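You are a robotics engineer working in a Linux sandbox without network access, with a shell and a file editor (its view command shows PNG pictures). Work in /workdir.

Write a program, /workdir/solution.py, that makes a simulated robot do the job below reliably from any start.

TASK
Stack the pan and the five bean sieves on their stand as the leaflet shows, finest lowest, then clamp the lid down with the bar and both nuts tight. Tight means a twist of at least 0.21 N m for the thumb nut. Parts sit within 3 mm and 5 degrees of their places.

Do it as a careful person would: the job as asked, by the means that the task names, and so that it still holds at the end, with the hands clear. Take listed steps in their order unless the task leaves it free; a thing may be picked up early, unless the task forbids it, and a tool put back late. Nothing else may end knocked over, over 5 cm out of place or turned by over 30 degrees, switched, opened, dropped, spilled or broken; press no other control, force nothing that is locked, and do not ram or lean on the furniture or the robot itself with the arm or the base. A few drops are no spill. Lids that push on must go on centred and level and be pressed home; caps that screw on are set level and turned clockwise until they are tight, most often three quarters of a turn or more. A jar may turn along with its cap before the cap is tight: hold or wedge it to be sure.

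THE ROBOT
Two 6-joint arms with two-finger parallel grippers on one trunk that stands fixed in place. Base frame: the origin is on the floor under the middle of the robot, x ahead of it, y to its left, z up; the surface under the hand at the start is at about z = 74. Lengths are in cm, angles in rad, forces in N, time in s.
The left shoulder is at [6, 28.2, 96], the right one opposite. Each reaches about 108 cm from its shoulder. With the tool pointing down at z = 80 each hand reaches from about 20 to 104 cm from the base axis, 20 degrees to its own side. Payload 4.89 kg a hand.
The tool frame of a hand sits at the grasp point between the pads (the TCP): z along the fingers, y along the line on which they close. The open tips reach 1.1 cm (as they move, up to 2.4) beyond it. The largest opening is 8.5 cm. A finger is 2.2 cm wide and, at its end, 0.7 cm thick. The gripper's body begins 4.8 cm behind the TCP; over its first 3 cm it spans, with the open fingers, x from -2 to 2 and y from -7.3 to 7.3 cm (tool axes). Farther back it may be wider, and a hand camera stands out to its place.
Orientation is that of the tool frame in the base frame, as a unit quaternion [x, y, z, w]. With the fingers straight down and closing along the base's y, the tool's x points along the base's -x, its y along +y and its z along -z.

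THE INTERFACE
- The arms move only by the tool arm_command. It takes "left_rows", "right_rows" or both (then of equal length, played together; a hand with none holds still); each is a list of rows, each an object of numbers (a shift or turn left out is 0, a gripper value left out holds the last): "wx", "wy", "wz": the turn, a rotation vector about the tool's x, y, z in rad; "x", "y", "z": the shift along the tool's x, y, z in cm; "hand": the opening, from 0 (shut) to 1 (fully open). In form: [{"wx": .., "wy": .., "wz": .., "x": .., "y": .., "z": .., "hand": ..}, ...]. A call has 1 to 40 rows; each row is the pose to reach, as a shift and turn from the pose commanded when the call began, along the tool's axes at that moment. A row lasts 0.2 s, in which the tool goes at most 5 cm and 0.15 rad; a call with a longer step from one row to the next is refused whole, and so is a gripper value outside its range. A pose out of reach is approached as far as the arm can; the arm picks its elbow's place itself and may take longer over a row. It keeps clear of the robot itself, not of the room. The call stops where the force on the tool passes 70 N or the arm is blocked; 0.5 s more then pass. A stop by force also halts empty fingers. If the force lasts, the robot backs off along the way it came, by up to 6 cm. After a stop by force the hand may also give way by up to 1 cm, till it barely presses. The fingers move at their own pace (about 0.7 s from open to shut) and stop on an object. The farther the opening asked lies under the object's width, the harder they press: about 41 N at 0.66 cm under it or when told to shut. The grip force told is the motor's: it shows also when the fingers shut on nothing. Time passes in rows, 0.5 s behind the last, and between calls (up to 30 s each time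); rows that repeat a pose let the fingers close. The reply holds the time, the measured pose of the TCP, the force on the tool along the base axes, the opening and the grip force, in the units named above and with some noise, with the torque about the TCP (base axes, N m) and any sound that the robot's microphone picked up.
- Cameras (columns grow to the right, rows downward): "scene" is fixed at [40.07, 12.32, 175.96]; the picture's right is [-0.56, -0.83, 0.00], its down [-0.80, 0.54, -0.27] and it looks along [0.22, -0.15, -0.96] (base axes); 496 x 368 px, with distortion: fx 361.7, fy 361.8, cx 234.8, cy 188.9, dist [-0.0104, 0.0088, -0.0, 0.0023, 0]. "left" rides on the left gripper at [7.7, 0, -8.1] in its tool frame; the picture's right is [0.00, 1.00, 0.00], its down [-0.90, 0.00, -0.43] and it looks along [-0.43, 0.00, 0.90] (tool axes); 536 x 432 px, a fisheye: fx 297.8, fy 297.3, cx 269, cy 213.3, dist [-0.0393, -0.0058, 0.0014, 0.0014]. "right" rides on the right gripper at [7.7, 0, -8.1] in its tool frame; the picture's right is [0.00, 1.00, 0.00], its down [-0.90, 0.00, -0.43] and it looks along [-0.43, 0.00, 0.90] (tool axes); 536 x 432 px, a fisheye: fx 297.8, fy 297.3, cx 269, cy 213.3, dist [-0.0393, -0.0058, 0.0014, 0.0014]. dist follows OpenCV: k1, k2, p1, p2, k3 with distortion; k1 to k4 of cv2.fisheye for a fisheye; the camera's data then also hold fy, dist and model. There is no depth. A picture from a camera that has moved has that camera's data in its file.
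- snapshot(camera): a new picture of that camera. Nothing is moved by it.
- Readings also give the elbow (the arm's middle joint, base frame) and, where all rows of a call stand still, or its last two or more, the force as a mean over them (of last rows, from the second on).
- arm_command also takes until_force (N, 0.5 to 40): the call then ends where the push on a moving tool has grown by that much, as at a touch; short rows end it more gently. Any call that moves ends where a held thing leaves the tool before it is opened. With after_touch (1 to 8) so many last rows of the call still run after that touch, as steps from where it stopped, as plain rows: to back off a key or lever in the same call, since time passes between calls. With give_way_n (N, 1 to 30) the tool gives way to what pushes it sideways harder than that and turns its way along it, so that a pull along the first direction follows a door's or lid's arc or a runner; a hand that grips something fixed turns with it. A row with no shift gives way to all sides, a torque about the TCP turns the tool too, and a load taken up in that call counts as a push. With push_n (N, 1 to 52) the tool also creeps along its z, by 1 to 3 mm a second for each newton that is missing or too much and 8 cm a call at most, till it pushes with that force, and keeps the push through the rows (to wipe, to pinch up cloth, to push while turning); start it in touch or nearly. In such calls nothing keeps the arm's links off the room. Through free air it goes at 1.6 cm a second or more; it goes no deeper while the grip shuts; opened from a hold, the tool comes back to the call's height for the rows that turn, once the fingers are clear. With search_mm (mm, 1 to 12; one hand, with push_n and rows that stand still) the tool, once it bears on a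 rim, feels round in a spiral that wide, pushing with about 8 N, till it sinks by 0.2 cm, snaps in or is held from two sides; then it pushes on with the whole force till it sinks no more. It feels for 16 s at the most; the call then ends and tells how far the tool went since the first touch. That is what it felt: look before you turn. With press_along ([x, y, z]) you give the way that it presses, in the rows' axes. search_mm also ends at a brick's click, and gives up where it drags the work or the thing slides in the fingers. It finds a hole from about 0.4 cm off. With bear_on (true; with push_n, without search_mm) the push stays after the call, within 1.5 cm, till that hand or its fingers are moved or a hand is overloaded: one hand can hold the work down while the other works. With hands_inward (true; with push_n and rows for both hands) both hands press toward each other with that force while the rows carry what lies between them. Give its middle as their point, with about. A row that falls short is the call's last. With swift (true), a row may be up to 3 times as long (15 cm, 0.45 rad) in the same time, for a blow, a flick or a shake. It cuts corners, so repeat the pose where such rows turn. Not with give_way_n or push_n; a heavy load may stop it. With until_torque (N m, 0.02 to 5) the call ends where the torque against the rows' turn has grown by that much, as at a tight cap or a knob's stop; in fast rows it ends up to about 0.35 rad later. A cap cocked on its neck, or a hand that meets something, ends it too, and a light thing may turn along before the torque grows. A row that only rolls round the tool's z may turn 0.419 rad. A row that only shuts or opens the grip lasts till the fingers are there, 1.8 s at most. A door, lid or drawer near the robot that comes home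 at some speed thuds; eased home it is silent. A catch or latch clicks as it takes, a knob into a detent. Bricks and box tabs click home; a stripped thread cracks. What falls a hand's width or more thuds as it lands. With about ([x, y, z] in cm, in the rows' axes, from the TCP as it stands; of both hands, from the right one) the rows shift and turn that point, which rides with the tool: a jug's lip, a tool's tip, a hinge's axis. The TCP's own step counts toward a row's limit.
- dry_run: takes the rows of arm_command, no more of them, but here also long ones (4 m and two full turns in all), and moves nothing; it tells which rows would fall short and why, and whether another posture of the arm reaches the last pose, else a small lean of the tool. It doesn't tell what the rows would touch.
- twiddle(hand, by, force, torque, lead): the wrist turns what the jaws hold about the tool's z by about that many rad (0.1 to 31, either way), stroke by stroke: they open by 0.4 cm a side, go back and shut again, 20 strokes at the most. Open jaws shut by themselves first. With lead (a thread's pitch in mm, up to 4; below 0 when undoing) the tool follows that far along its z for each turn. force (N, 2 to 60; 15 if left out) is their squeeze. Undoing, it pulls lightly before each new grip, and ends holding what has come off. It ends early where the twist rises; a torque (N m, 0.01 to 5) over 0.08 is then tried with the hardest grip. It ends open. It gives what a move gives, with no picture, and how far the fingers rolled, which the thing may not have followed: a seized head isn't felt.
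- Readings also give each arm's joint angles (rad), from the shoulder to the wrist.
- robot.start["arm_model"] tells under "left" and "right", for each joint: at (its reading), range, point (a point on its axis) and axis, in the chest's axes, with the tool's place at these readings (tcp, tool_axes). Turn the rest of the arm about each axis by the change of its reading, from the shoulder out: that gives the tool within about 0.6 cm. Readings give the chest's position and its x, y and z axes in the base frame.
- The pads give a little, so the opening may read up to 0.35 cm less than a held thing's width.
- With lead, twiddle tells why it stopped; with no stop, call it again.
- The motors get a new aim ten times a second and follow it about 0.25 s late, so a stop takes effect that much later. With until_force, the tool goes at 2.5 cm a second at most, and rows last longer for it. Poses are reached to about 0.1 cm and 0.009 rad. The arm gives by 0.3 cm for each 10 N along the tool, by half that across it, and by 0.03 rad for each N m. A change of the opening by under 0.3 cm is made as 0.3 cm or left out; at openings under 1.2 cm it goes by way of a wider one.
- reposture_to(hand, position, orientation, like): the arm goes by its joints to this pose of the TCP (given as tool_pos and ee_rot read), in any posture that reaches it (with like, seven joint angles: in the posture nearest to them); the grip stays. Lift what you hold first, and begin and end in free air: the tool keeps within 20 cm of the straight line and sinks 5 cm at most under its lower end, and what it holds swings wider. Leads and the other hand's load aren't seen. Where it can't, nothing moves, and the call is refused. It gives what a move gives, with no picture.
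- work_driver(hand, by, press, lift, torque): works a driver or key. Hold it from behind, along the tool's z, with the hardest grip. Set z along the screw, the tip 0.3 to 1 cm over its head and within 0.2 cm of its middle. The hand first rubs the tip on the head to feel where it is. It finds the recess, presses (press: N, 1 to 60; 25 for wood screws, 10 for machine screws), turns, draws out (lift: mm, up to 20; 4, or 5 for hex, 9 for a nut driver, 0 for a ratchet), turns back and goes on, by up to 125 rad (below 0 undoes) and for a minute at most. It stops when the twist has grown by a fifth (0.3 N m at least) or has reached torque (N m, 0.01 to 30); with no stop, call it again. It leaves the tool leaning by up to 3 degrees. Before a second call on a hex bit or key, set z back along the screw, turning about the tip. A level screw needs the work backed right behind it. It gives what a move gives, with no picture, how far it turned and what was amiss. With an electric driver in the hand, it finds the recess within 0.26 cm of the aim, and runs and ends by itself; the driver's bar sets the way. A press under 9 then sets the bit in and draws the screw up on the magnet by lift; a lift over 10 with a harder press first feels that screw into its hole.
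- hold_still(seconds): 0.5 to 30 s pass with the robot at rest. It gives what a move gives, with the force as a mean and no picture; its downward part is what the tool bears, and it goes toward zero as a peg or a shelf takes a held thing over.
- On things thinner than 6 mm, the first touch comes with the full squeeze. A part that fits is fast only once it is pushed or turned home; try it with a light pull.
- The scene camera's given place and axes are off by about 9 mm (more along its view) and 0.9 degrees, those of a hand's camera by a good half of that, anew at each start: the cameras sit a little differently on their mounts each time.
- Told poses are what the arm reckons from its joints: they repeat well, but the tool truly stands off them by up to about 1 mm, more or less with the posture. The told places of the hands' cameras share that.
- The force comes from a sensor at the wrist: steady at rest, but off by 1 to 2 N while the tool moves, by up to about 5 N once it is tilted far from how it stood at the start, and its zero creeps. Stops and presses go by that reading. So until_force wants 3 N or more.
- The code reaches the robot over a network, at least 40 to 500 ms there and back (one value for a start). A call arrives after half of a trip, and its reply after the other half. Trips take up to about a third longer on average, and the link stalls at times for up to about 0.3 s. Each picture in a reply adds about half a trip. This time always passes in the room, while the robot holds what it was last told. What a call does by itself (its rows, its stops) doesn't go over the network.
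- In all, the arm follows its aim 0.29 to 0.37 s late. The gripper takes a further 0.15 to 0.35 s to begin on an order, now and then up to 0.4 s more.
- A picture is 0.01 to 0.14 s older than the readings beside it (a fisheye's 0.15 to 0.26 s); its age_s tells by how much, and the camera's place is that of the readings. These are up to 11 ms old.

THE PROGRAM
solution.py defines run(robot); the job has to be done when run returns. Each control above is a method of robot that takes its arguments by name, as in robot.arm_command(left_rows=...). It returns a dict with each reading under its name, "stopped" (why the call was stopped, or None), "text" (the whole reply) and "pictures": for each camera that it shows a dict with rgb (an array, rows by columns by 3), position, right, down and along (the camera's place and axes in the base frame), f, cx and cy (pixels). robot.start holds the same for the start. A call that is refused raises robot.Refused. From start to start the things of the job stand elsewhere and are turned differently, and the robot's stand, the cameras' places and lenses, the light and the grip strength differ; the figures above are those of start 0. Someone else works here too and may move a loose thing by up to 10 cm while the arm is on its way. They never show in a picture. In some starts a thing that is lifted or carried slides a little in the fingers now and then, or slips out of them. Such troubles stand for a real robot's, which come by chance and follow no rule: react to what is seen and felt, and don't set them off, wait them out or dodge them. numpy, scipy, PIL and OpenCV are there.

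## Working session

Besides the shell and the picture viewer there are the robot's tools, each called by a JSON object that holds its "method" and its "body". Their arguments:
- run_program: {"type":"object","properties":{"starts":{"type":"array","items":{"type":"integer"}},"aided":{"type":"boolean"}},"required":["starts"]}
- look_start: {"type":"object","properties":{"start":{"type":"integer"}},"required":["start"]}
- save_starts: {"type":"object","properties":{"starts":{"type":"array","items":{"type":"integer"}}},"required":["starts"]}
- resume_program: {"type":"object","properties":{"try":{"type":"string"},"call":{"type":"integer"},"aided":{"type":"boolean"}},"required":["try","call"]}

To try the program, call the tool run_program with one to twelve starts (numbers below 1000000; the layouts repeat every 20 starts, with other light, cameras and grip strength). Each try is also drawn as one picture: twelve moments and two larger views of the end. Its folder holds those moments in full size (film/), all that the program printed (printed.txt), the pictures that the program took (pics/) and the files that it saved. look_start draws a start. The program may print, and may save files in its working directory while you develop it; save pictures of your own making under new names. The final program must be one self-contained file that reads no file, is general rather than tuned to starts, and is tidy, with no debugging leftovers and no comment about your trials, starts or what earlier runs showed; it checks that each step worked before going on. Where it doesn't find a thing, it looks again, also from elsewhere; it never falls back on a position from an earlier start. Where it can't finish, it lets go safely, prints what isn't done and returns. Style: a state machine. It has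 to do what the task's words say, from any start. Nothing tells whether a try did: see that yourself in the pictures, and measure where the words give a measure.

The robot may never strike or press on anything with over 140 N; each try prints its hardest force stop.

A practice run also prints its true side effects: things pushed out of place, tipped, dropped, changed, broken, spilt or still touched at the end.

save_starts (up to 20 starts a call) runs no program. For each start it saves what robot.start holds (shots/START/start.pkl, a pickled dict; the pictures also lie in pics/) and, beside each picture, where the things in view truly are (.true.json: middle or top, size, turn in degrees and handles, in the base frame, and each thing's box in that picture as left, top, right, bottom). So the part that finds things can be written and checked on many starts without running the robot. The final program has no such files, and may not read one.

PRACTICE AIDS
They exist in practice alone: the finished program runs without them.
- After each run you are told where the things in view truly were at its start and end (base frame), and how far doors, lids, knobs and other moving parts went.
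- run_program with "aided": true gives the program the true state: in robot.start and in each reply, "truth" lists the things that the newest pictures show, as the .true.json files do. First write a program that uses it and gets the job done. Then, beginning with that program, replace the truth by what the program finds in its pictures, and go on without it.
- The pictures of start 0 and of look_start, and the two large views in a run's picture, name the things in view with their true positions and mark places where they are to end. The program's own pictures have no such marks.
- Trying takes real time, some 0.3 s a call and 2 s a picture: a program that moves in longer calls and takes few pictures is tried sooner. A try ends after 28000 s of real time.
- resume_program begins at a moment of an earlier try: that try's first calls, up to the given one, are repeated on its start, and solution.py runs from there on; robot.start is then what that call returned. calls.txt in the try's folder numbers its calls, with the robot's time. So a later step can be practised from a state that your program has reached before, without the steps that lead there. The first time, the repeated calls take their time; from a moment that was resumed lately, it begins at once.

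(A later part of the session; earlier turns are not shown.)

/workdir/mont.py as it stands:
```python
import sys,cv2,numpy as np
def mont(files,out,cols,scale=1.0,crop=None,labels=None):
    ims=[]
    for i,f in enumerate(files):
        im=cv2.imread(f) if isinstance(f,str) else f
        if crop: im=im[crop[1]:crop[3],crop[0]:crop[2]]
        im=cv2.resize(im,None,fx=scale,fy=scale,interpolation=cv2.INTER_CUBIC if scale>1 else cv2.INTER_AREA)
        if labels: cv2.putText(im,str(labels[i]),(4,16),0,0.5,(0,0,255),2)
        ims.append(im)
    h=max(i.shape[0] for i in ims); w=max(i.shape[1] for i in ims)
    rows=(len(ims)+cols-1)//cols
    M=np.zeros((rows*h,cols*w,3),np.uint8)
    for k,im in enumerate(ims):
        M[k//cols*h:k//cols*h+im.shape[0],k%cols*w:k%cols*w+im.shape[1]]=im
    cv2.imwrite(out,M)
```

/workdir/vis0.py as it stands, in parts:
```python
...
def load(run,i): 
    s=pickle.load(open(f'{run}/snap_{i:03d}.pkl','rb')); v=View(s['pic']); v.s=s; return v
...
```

View /workdir/v/a.png

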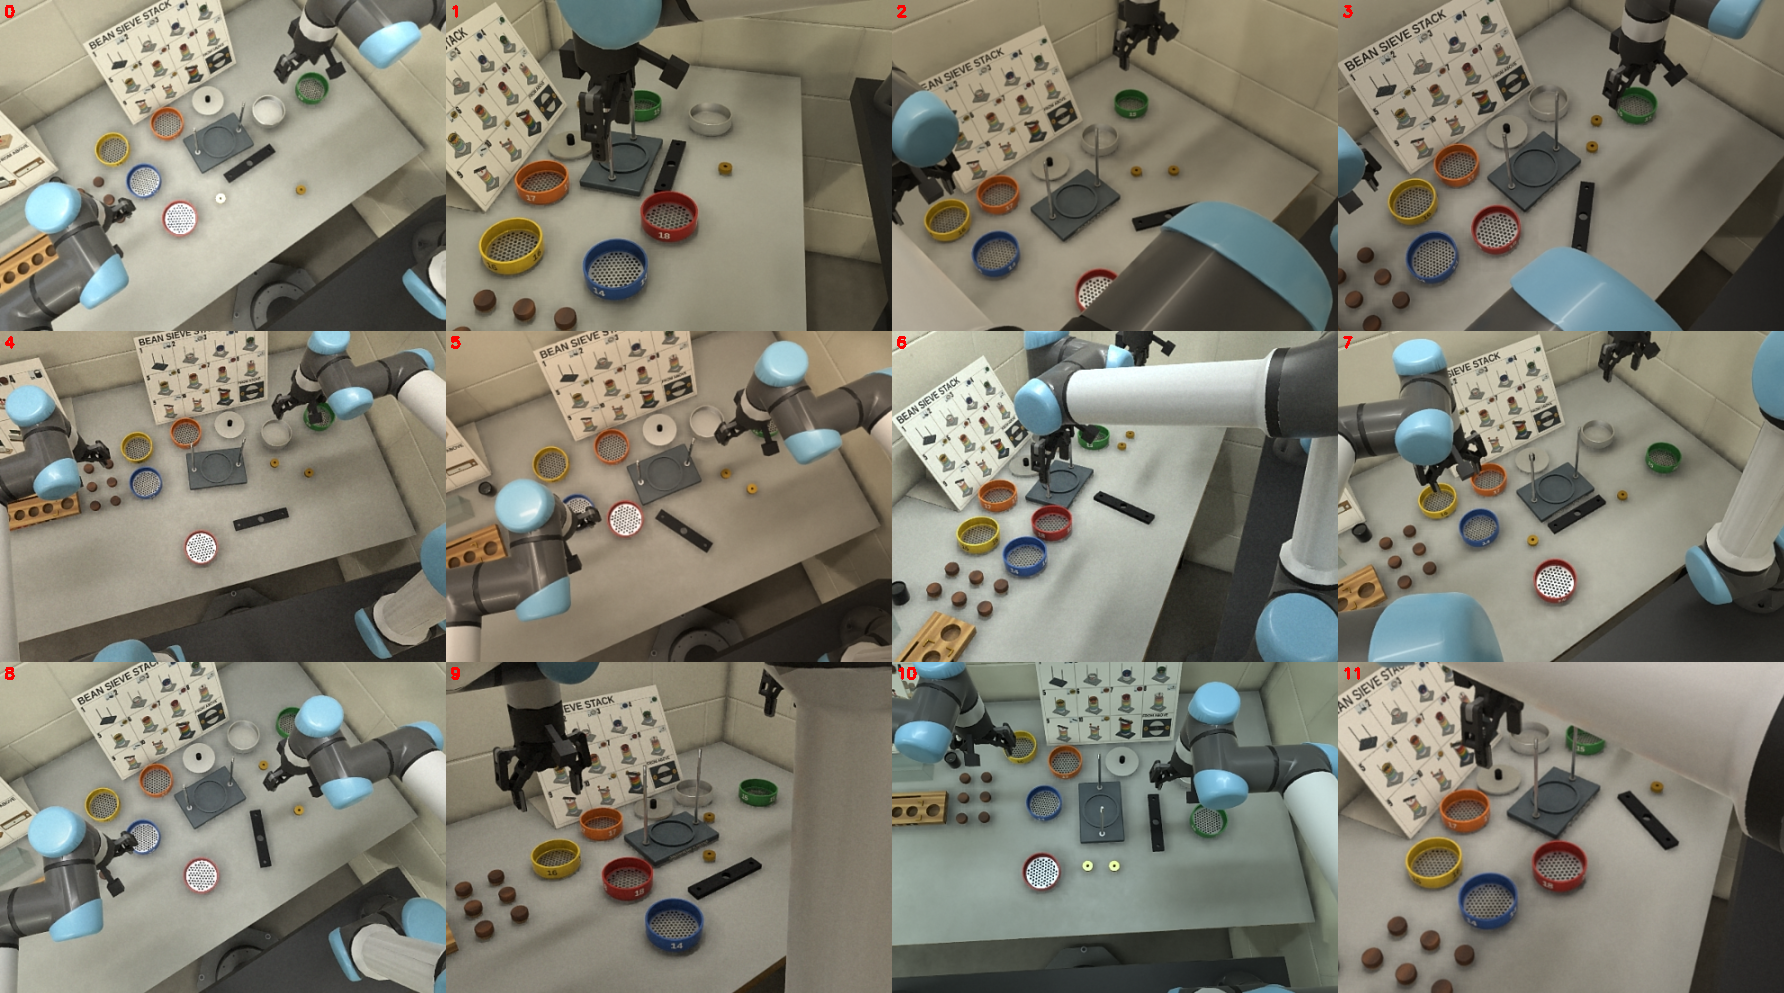

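View /workdir/v/b.png

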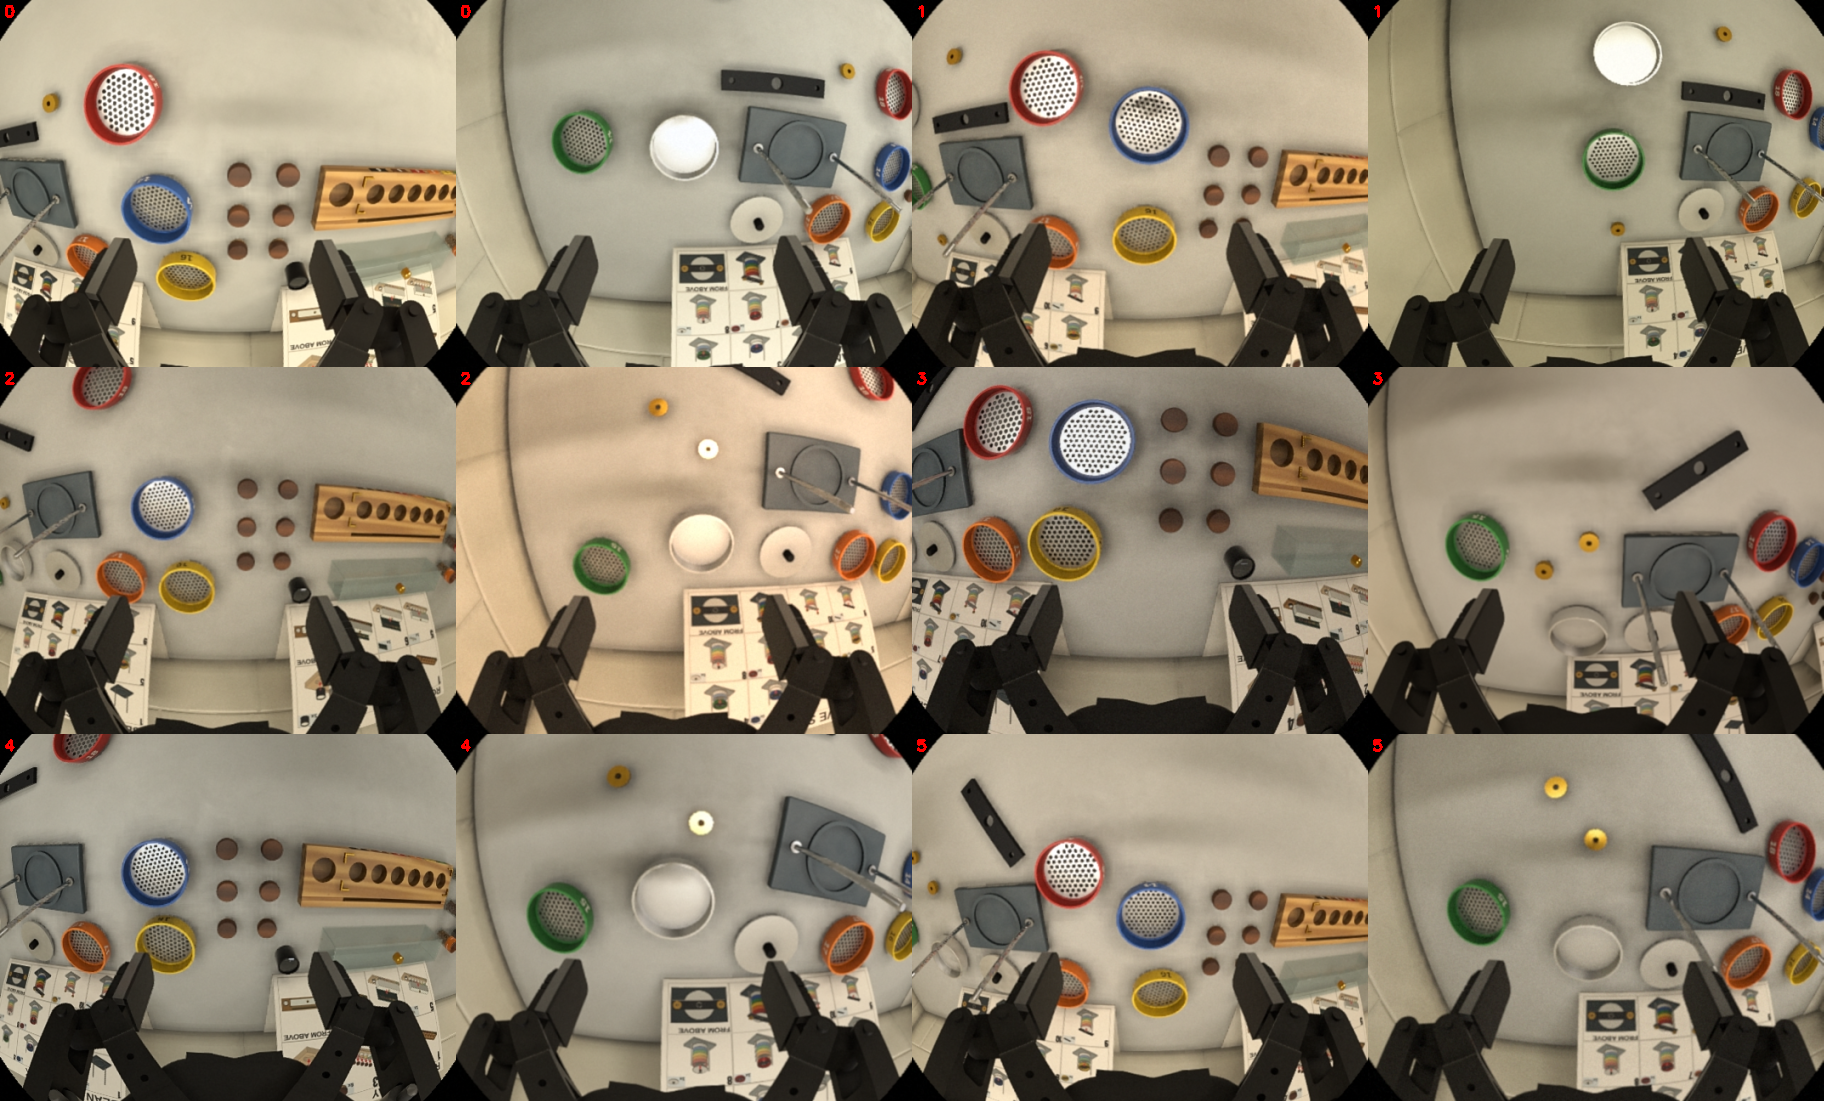

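```bash
cd /workdir && python3 -c "
from mont import *
import pickle
r='runs/005_start0'
idx=list(range(0,10))+[12,13]
mont([r+'/snap_%03d.png'%i for i in idx],'v/a.png',4,scale=0.9,labels=['%d %s'%(i,pickle.load(open(r+'/snap_%03d.pkl'%i,'rb'))['tag']) for i in idx])
idx=[30,31,33,34,36,37,39,41,43,44,45,47]
mont([r+'/snap_%03d.png'%i for i in idx],'v/b.png',4,scale=0.9,labels=['%d %s'%(i,pickle.load(open(r+'/snap_%03d.pkl'%i,'rb'))['tag']) for i in idx])
"
cat > lay.py <<'E'
import json,glob,numpy as np
def layout(i):
    T={}
    for c in('scene','left','right'):
        for t in json.load(open(f'/workdir/shots/{i}/pics/000_{c}.true.json'))['things']:
            T[(t['name'],tuple(t['centre']))]=t
    return list(T.values())
if __name__=='__main__':
    for i in range(20):
        s='%2d '%i
        for n in('stand','pan','blue','green','yellow','orange','red','lid','bar','nut'):
            for t in layout(i):
                if n in t['name']:
                    c=np.array(t['centre'][:2]); s+='%s%s L%3.0f R%3.0f|'%(n[:3],'(%d)'%t['yaw'] if n=='stand' else '',np.linalg.norm(c-[6,42]),np.linalg.norm(c-[6,-42]))
        print(s)
E
python3 lay.py
```

```text
 0 sta(-94) L 81 R 71|pan L 94 R 64|blu L 69 R 88|gre L107 R 61|yel L 82 R101|ora L 87 R 89|red L 56 R 75|lid L 96 R 82|bar L 76 R 59|nut L 63 R 64|nut L 73 R 41|
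 1 sta(-91) L 81 R 70|pan L 87 R 47|blu L 59 R 82|gre L 99 R 65|yel L 78 R 96|ora L 86 R 88|red L 61 R 68|lid L 95 R 81|bar L 75 R 60|nut L 68 R 49|nut L109 R 81|
 2 sta(-90) L 72 R 69|pan L 94 R 71|blu L 61 R 85|gre L111 R 73|yel L 76 R 99|ora L 78 R 89|red L 46 R 62|lid L 86 R 80|bar L 70 R 45|nut L 83 R 57|nut L 85 R 48|
 3 sta(-88) L 76 R 69|pan L 97 R 74|blu L 60 R 88|gre L 98 R 54|yel L 75 R 95|ora L 81 R 87|red L 61 R 75|lid L 89 R 79|bar L 63 R 55|nut L 83 R 57|nut L 92 R 60|
 4 sta(-97) L 71 R 71|pan L 92 R 67|blu L 61 R 88|gre L107 R 67|yel L 74 R 97|ora L 81 R 87|red L 45 R 62|lid L 89 R 79|bar L 64 R 48|nut L 87 R 49|nut L 83 R 58|
 5 sta(-90) L 82 R 71|pan L102 R 75|blu L 67 R 87|gre L111 R 67|yel L 82 R101|ora L 87 R 89|red L 66 R 73|lid L 96 R 82|bar L 68 R 56|nut L 89 R 50|nut L 89 R 58|
 6 sta(-90) L 79 R 73|pan L101 R 79|blu L 61 R 89|gre L 97 R 65|yel L 76 R 98|ora L 84 R 92|red L 65 R 79|lid L 93 R 84|bar L 62 R 58|nut L 91 R 55|nut L 97 R 54|
 7 sta(-88) L 82 R 56|pan L109 R 63|blu L 65 R 70|gre L108 R 45|yel L 75 R 85|ora L 82 R 75|red L 54 R 47|lid L 93 R 69|bar L 77 R 47|nut L 64 R 55|nut L 88 R 40|
 8 sta(-90) L 86 R 63|pan L109 R 71|blu L 69 R 74|gre L119 R 68|yel L 81 R 91|ora L 88 R 80|red L 61 R 53|lid L 98 R 75|bar L 79 R 42|nut L 93 R 40|nut L102 R 59|
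 9 sta(-90) L 79 R 73|pan L100 R 79|blu L 49 R 68|gre L103 R 66|yel L 74 R 96|ora L 85 R 91|red L 63 R 78|lid L 93 R 84|bar L 65 R 58|nut L 89 R 69|nut L 72 R 63|
10 sta(0) L 76 R 63|pan L106 R 67|blu L 68 R 76|gre L 98 R 50|yel L 83 R 96|ora L 83 R 83|red L 50 R 61|lid L 94 R 76|bar L 86 R 53|nut L 61 R 52|nut L 67 R 47|
11 sta(-99) L 82 R 55|pan L107 R 67|blu L 61 R 72|gre L104 R 53|yel L 75 R 80|ora L 85 R 74|red L 63 R 57|lid L 94 R 69|bar L 74 R 35|nut L 85 R 32|nut L116 R 61|
12 sta(169) L 75 R 45|pan L 97 R 68|blu L 55 R 80|gre L 98 R 47|yel L 74 R 94|ora L 74 R 77|red L 58 R 67|lid L 85 R 69|bar L 48 R 60|nut L 92 R 59|nut L 70 R 59|
13 sta(-91) L 73 R 68|pan L 95 R 72|blu L 63 R 81|gre L107 R 66|yel L 79 R106|ora L 81 R 85|red L 47 R 69|lid L 88 R 80|bar L 85 R 48|nut L 62 R 55|nut L 54 R 63|
14 sta(-91) L 78 R 61|pan L104 R 57|blu L 51 R 62|gre L 85 R 33|yel L 66 R 87|ora L 77 R 81|red L 62 R 43|lid L 88 R 73|bar L 70 R 52|nut L 87 R 48|nut L 66 R 68|
15 sta(92) L 82 R 79|pan L116 R 87|blu L 73 R 91|gre L 95 R 69|yel L 84 R102|ora L 90 R 96|red L 61 R 76|lid L 97 R 89|bar L 70 R 61|nut L 87 R 70|nut L 94 R 58|
16 sta(-89) L 85 R 66|pan L109 R 71|blu L 74 R 86|gre L 98 R 51|yel L 90 R104|ora L 90 R 87|red L 63 R 70|lid L 98 R 81|bar L 79 R 50|nut L 68 R 53|nut L110 R 56|
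17 sta(-90) L 75 R 61|pan L112 R 75|blu L 56 R 80|gre L 94 R 54|yel L 70 R 87|ora L 79 R 79|red L 47 R 53|lid L 87 R 73|bar L 74 R 46|nut L 62 R 65|nut L 64 R 44|
18 sta(-93) L 73 R 62|pan L102 R 67|blu L 55 R 75|gre L 89 R 34|yel L 70 R 88|ora L 79 R 79|red L 55 R 48|lid L 90 R 71|bar L 68 R 52|nut L 82 R 55|nut L 71 R 41|
19 sta(-90) L 75 R 69|pan L 95 R 68|blu L 48 R 81|gre L100 R 51|yel L 68 R 94|ora L 81 R 87|red L 53 R 68|lid L 89 R 79|bar L 63 R 55|nut L 77 R 52|nut L 71 R 46|
```

View /workdir/v/a.png

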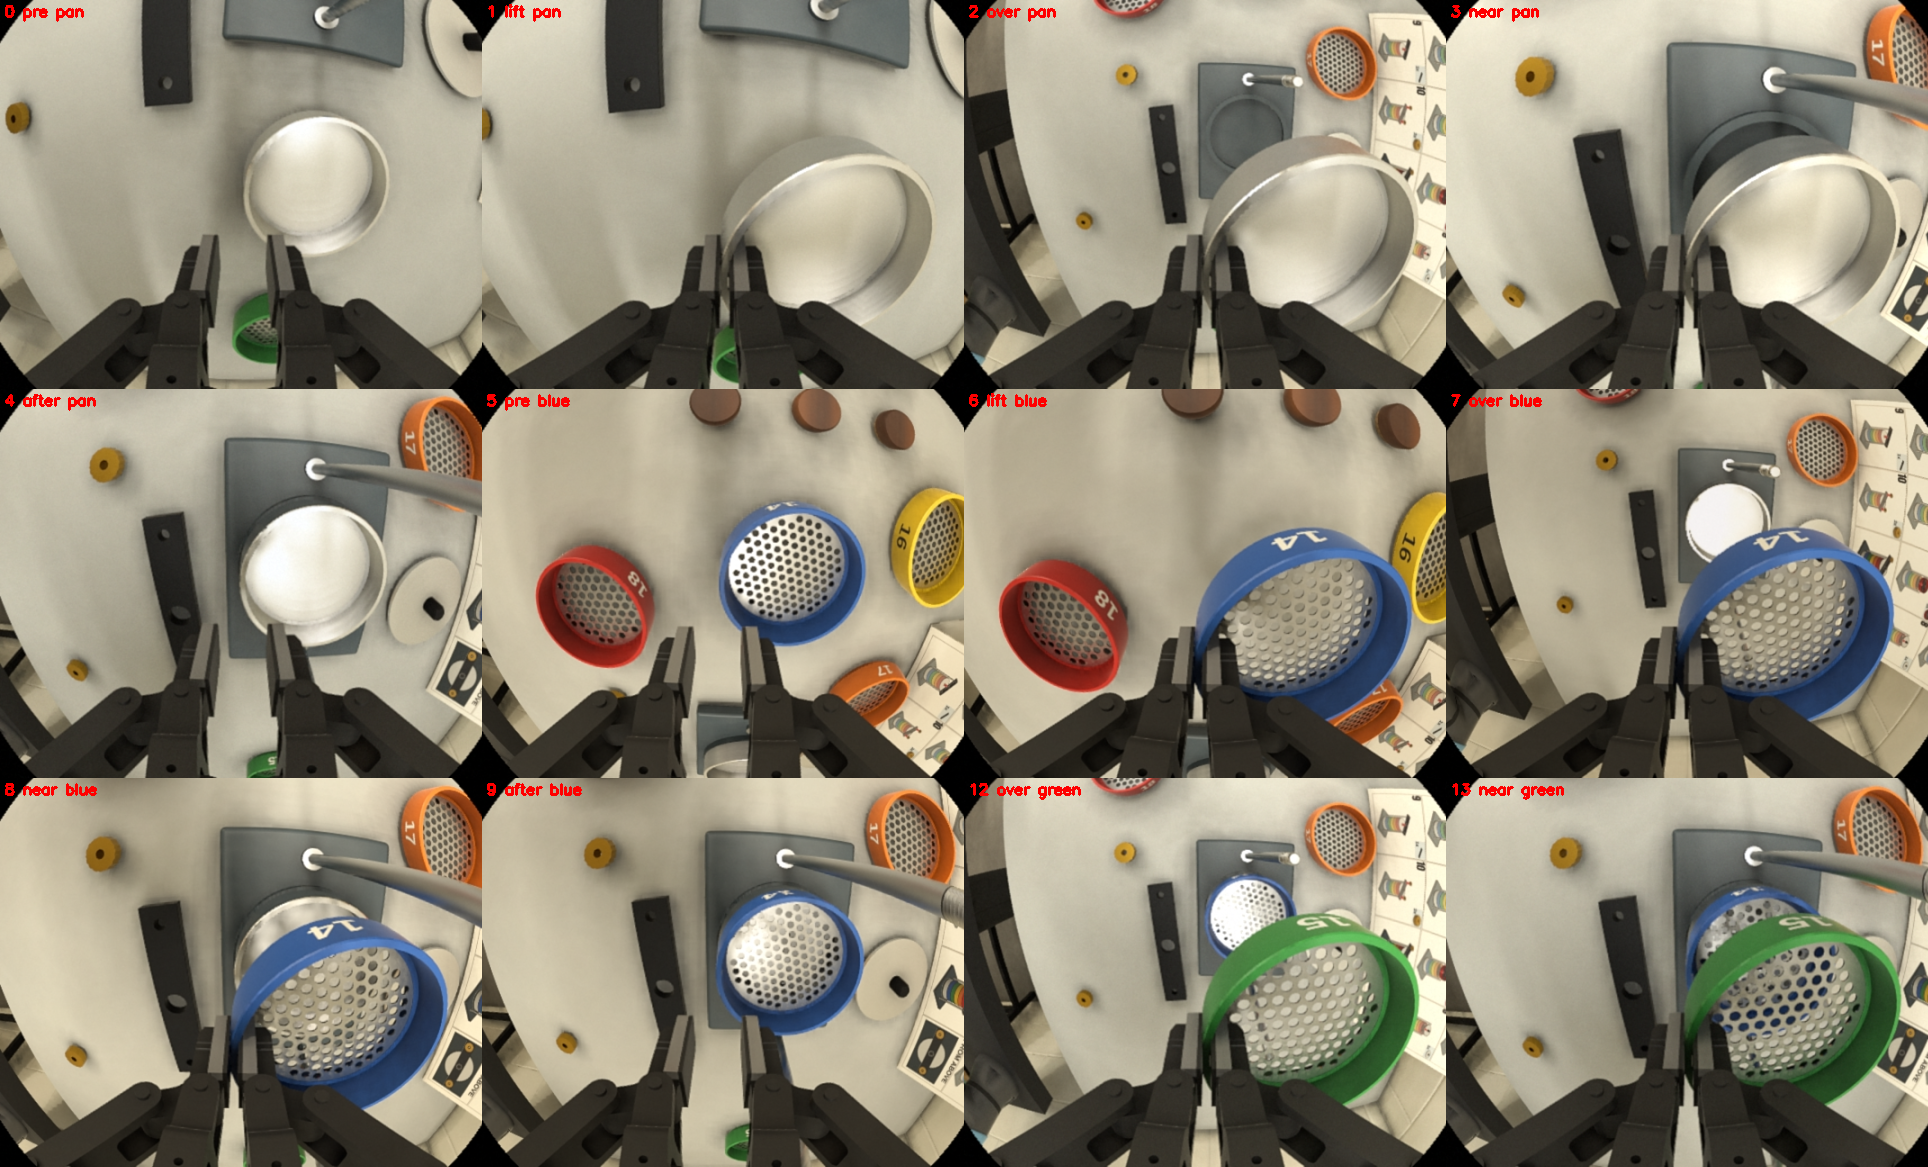

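View /workdir/v/b.png

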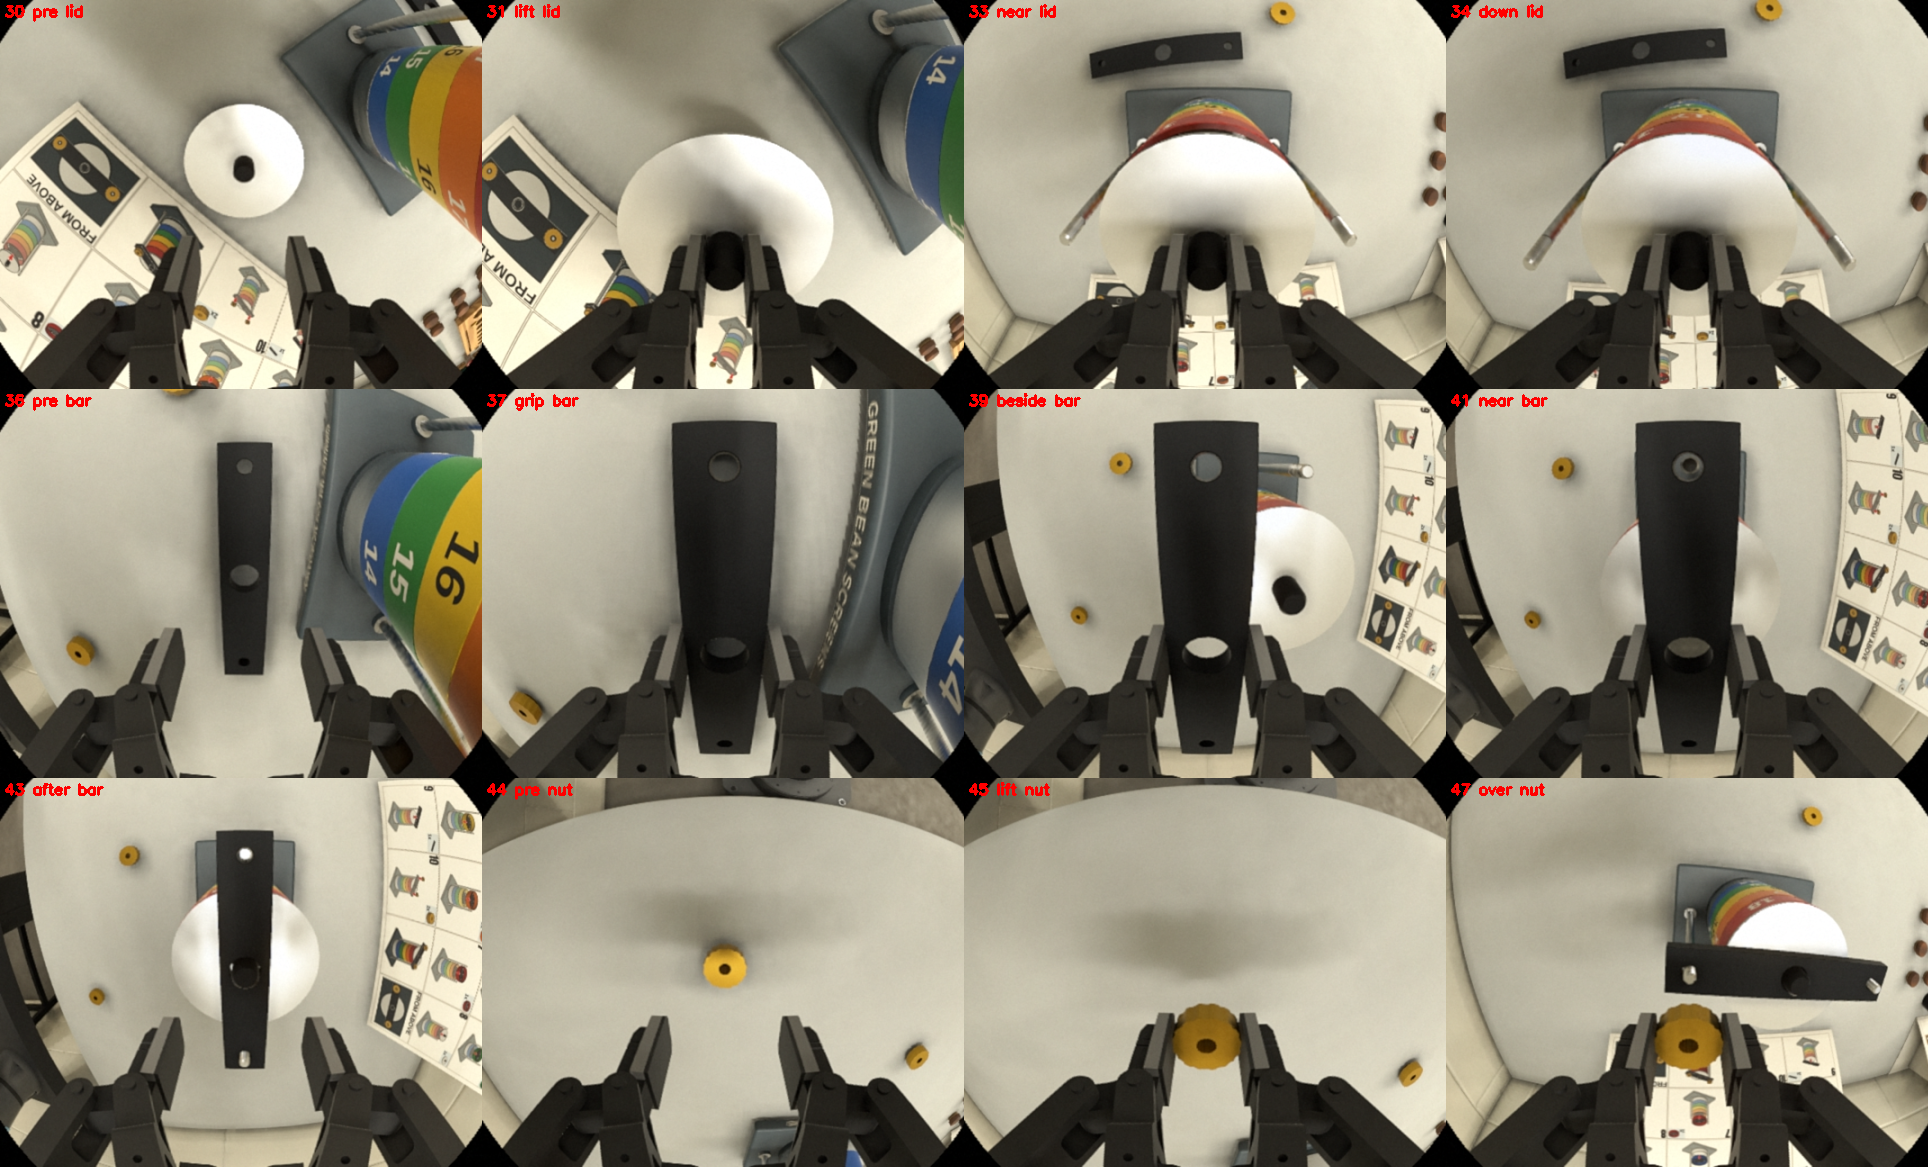

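```bash
mkdir -p /workdir/src && cd /workdir && cat > src/a_base.py <<'E'
"""Stack the pan, the five sieves and the lid on their stand and clamp them with the bar and nuts.

Lengths are in cm, angles in rad.  Poses are 4 x 4 matrices in the base frame; a part's own frame
has its origin in the middle of its foot and z up.
"""
import cv2
import numpy as np
from scipy.spatial.transform import Rotation

TABLE = 74.0
TRAVEL = 103.5          # height of the TCP at which hand and load pass over the rods
UP = np.array([0.0, 0.0, 1.0])


class Trouble(Exception):
    """A step did not work out."""


# ---------------------------------------------------------------- geometry

def unit(v):
    return v / (np.linalg.norm(v, axis=-1, keepdims=True) + 1e-12)


def wrap(angle):
    return (angle + np.pi) % (2 * np.pi) - np.pi


def direction(angle):
    return np.stack([np.cos(angle), np.sin(angle), 0 * angle], -1)


def frame(position=(0, 0, 0), turn=(0, 0, 0)):
    pose = np.eye(4)
    pose[:3, :3] = Rotation.from_rotvec(turn).as_matrix()
    pose[:3, 3] = position
    return pose


def upright(x, y, z=TABLE, yaw=0.0):
    return frame((x, y, z), (0, 0, yaw))


def carry(pose, points):
    return points @ pose[:3, :3].T + pose[:3, 3]


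def inverse(pose):
    return np.linalg.inv(pose)


def shifted(pose, shift):
    return frame(shift) @ pose


def raised(pose, height):
    return shifted(pose, height * UP)


def yaw_of(pose):
    return np.arctan2(pose[1, 0], pose[0, 0])


def tilt_of(pose):
    return np.arccos(np.clip(pose[2, 2], -1, 1))


def apart(a, b):
    """Distance between two poses as seen from above."""
    return np.linalg.norm(a[:2, 3] - b[:2, 3])


def hand_pose(position, heading, lean=(0, 0)):
    """Fingers down, the camera's side toward `heading`, then leaned by a level rotation vector."""
    pose = frame(position, (lean[0], lean[1], 0))
    x = direction(heading)
    pose[:3, :3] = pose[:3, :3] @ np.column_stack([x, np.cross(-UP, x), -UP])
    return pose


def heading_and_lean(pose):
    axis = np.cross(-UP, pose[:3, 2])
    lean = unit(axis) * np.arctan2(np.linalg.norm(axis), -pose[2, 2])
    return yaw_of(frame(turn=-lean) @ pose), lean[:2]


E
cat > src/d_arm.py <<'E'
# ---------------------------------------------------------------- arms

class Arm:
    """One arm with its gripper and camera."""

    WRIST, OFFSET, KNUCKLE, REACH, ROLL = 24.2, 13.7, 10.0, 80.2, 2.85
    OPEN = 8.5

    def __init__(self, robot, side):
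        self.robot, self.side = robot, side
        self.sign = 1 if side == "right" else -1
        self.base = np.add(robot.start["arm_model"][side]["point"][0], robot.start["chest position"])
        self.mount = np.zeros(6)
        self.held = None
        self.note(robot.start)

    def note(self, reply):
        side = self.side
        self.pose = frame(reply[side + "_tool_pos"], Rotation.from_quat(reply[side + "_ee_rot"]).as_rotvec())
        self.width = reply[side + "_width"]
        self.force = np.array(reply.get(side + "_mean force", reply[side + "_wrist_force"]), float)
        self.twist = reply[side + "_torque"][2]
        self.roll = self.sign * reply[side + "_joint angles"][6]
        self.stopped = reply["stopped"]

    @property
    def position(self):
        return self.pose[:3, 3].copy()

    def posture(self, pose):
        """The arm's bearing, its stretch from the shoulder, and where its outer wrist joint is."""
        wrist = pose[:3, 3] - self.WRIST * pose[:3, 2] - self.base
        span = max(np.hypot(wrist[0], wrist[1]), self.OFFSET + 1)
        bearing = np.arctan2(wrist[1], wrist[0]) - self.sign * np.arcsin(self.OFFSET / span)
        across = direction(bearing + np.pi / 2)
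        knuckle = wrist - self.sign * self.OFFSET * across - self.KNUCKLE * unit(np.cross(pose[:3, 2], across))
        return bearing, np.linalg.norm(knuckle), knuckle + self.base

    def roll_at(self, pose):
        return wrap(np.pi + self.posture(pose)[0] - heading_and_lean(pose)[0])

    def reaches(self, pose):
        return 22 < self.posture(pose)[1] < self.REACH and abs(self.roll_at(pose)) < self.ROLL

    def within_reach(self, pose):
        """The pose, with the fingers leaned outward as far as it takes to get there."""
        pose = pose.copy()
        for _ in range(40):
            bearing, stretch, _ = self.posture(pose)
            if stretch < self.REACH:
                break
            turn = direction(bearing - np.pi / 2) * max(0.002, (stretch - self.REACH) / 30)
            pose[:3, :3] = frame(turn=turn)[:3, :3] @ pose[:3, :3]
        return pose

    def coordinates(self, pose):
        """Position, lean and a heading that is unwrapped within the range of the wrist."""
        lean = heading_and_lean(pose)[1]
        return np.r_[pose[:3, 3], np.pi + self.posture(pose)[0] - self.roll_at(pose), lean]

    def trace(self, targets, speed):
        """Coordinates for each row of a straight path through the targets."""
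        corners = np.array([self.coordinates(pose) for pose in [self.pose, *targets]])
        steps = np.diff(corners, axis=0)
        cost = np.maximum(np.linalg.norm(steps[:, :3], axis=1) / speed, np.linalg.norm(steps[:, 3:], axis=1) / 0.13)
        clock = np.r_[0, np.cumsum(cost + 1e-6)]
        ticks = np.linspace(0, clock[-1], int(np.ceil(clock[-1])) + 1)
        return np.column_stack([np.interp(ticks, clock, column) for column in corners.T])

    def rows(self, trace, opening=None):
        """Rows that follow a trace from the present pose, eased at both ends."""
        padded = np.vstack([trace[:1], trace, trace[-1:], trace[-1:]])
        rows, start, before = [], inverse(self.pose), self.pose
        for c in (padded[:-2] + padded[1:-1] + padded[2:]) / 3:
            pose = hand_pose(c[:3], c[3], c[4:])
            if self.posture(pose)[1] > self.REACH + 0.7:
                pose = self.within_reach(pose)
            gap = Rotation.from_matrix(before[:3, :3].T @ pose[:3, :3]).as_rotvec()
            parts = int(np.linalg.norm(gap) / 0.147) + 1
            for share in np.arange(1, parts + 1) / parts:
                between = before @ frame(turn=share * gap)
                between[:3, 3] += share * (pose[:3, 3] - before[:3, 3])
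                step = start @ between
                rows.append(row(step[:3, 3], Rotation.from_matrix(step[:3, :3]).as_rotvec(), opening))
            before = pose
        return rows

    def send(self, rows, **options):
        self.note(self.robot.arm_command(**{self.side + "_rows": rows}, **options))
        return self.stopped

    def go(self, *targets, speed=4.5, opening=None, **options):
        """Move through the targets; returns why the arm stopped early, or None."""
        for piece in pieces(self.trace(targets, speed)):
            if self.send(self.rows(piece, opening), **options):
                break
        return self.stopped

    def route(self, target, height=TRAVEL):
        """Up, across and down to the target."""
        level = max(height, min(self.pose[2, 3], target[2, 3]))
        corners = [self.within_reach(raised(end, level + 0.5 - end[2, 3]))
                   for end in (self.pose, target) if end[2, 3] < level - 0.3]
        return [*corners, target]

    def grip(self, opening):
        self.send([row(opening=opening)] * 2)

    def rest(self, seconds=0.5):
        self.note(self.robot.hold_still(seconds=seconds))

    def picture(self):
        return self.robot.snapshot(camera=self.side)["pictures"][self.side]


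def row(shift=(0, 0, 0), turn=(0, 0, 0), opening=None):
    values = dict(zip(("x", "y", "z", "wx", "wy", "wz"), map(float, (*shift, *turn))))
    if opening is not None:
        values["hand"] = opening / Arm.OPEN
    return values


def pieces(trace, longest=22):
    """Cut a trace into stretches that fit one call each."""
    count = int(np.ceil((len(trace) - 1) / longest))
    cuts = np.linspace(0, len(trace) - 1, count + 1).round().astype(int)
    return [trace[a:b + 1] for a, b in zip(cuts, cuts[1:])]


def go_together(arms, routes, opening=None):
    """Move both arms at once, each along its own route."""
    traces = [arm.trace(route, 4.5) for arm, route in zip(arms, routes)]
    count = max(map(len, traces))
    traces = [np.vstack([trace, trace[[-1] * (count - len(trace))]]) for trace in traces]
    for stretch in zip(*map(pieces, traces)):
        rows = [arm.rows(piece, opening) for arm, piece in zip(arms, stretch)]
        count = max(map(len, rows))
        reply = arms[0].robot.arm_command(
            **{arm.side + "_rows": own + own[-1:] * (count - len(own)) for arm, own in zip(arms, rows)})
        for arm in arms:
            arm.note(reply)
        if reply["stopped"]:
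            return reply["stopped"]
    return None


E
cat > src/z_dev.py <<'E'


# ---- development logging
import pickle as _pickle, time as _time
class _Logged:
    def __init__(s, robot):
        s._r = robot; s.start = robot.start; s.Refused = robot.Refused; s.n = 0; s.clock = robot.start.get('clock')
        s.f = open('log.pkl', 'wb'); _pickle.dump(('start', {}, robot.start), s.f); s.f.flush()
    def __getattr__(s, name):
        fn = getattr(s._r, name)
        def call(**k):
            r = fn(**k); s.n += 1
            s.clock = r.get('clock', s.clock)
            _pickle.dump((name, k, r), s.f); s.f.flush()
            if r.get('stopped'): print('   [%d t=%s %s stopped: %s]' % (s.n, s.clock, name, r['stopped']))
            return r
        return call
_run = run
def run(robot):
    global _R
    _R = _Logged(robot); t = _time.time()
    try: _run(_R)
    finally: print('robot time', _R.clock, 'calls', _R.n, 'real', round(_time.time() - t), 'wall', _time.strftime('%H:%M:%S'), 'cpu', round(_time.process_time(), 1))
E
cat > src/t_survey.py <<'E'
def run(robot):
    L,R=arms=[Arm(robot,s) for s in('left','right')]
    print([a.position for a in arms])
    for (x,y,z,h) in[(50,30,114,0),(68,32,108,0.0)]:
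        go_together(arms,[a.route(hand_pose((x,-a.sign*y,z),np.pi+h)) for a in arms],opening=0)
        L.rest(0.6); R.note(robot.hold_still(seconds=0.5))
        for a in arms: a.picture()
    tr=robot.snapshot(camera='right')['truth']
    tr=tr if isinstance(tr,list) else tr['things']
    s=np.array([t for t in tr if 'stand' in t['name']][0]['centre'])
    for a,o in((L,R),(R,L)):
        o.go(*o.route(hand_pose((48,-o.sign*40,110),np.pi)))
        c=s[:2]+7*unit(a.base[:2]-s[:2])
        b=np.pi+a.posture(hand_pose((*c,104),0))[0]
        for dh,z,dx in((-1.7,104,0),(-0.6,113,-5),(0.6,103,0),(1.7,108,-2)):
            p=a.within_reach(hand_pose((c[0]+dx,c[1],z),b+dh))
            a.go(*a.route(p)); a.rest(0.6); a.picture()
            print(a.side,a.position,a.roll,a.roll_at(a.pose),np.round(p[:3,3],2))
E
cat src/a_base.py src/d_arm.py src/t_survey.py src/z_dev.py > solution.py
```

```text
(no output)
```

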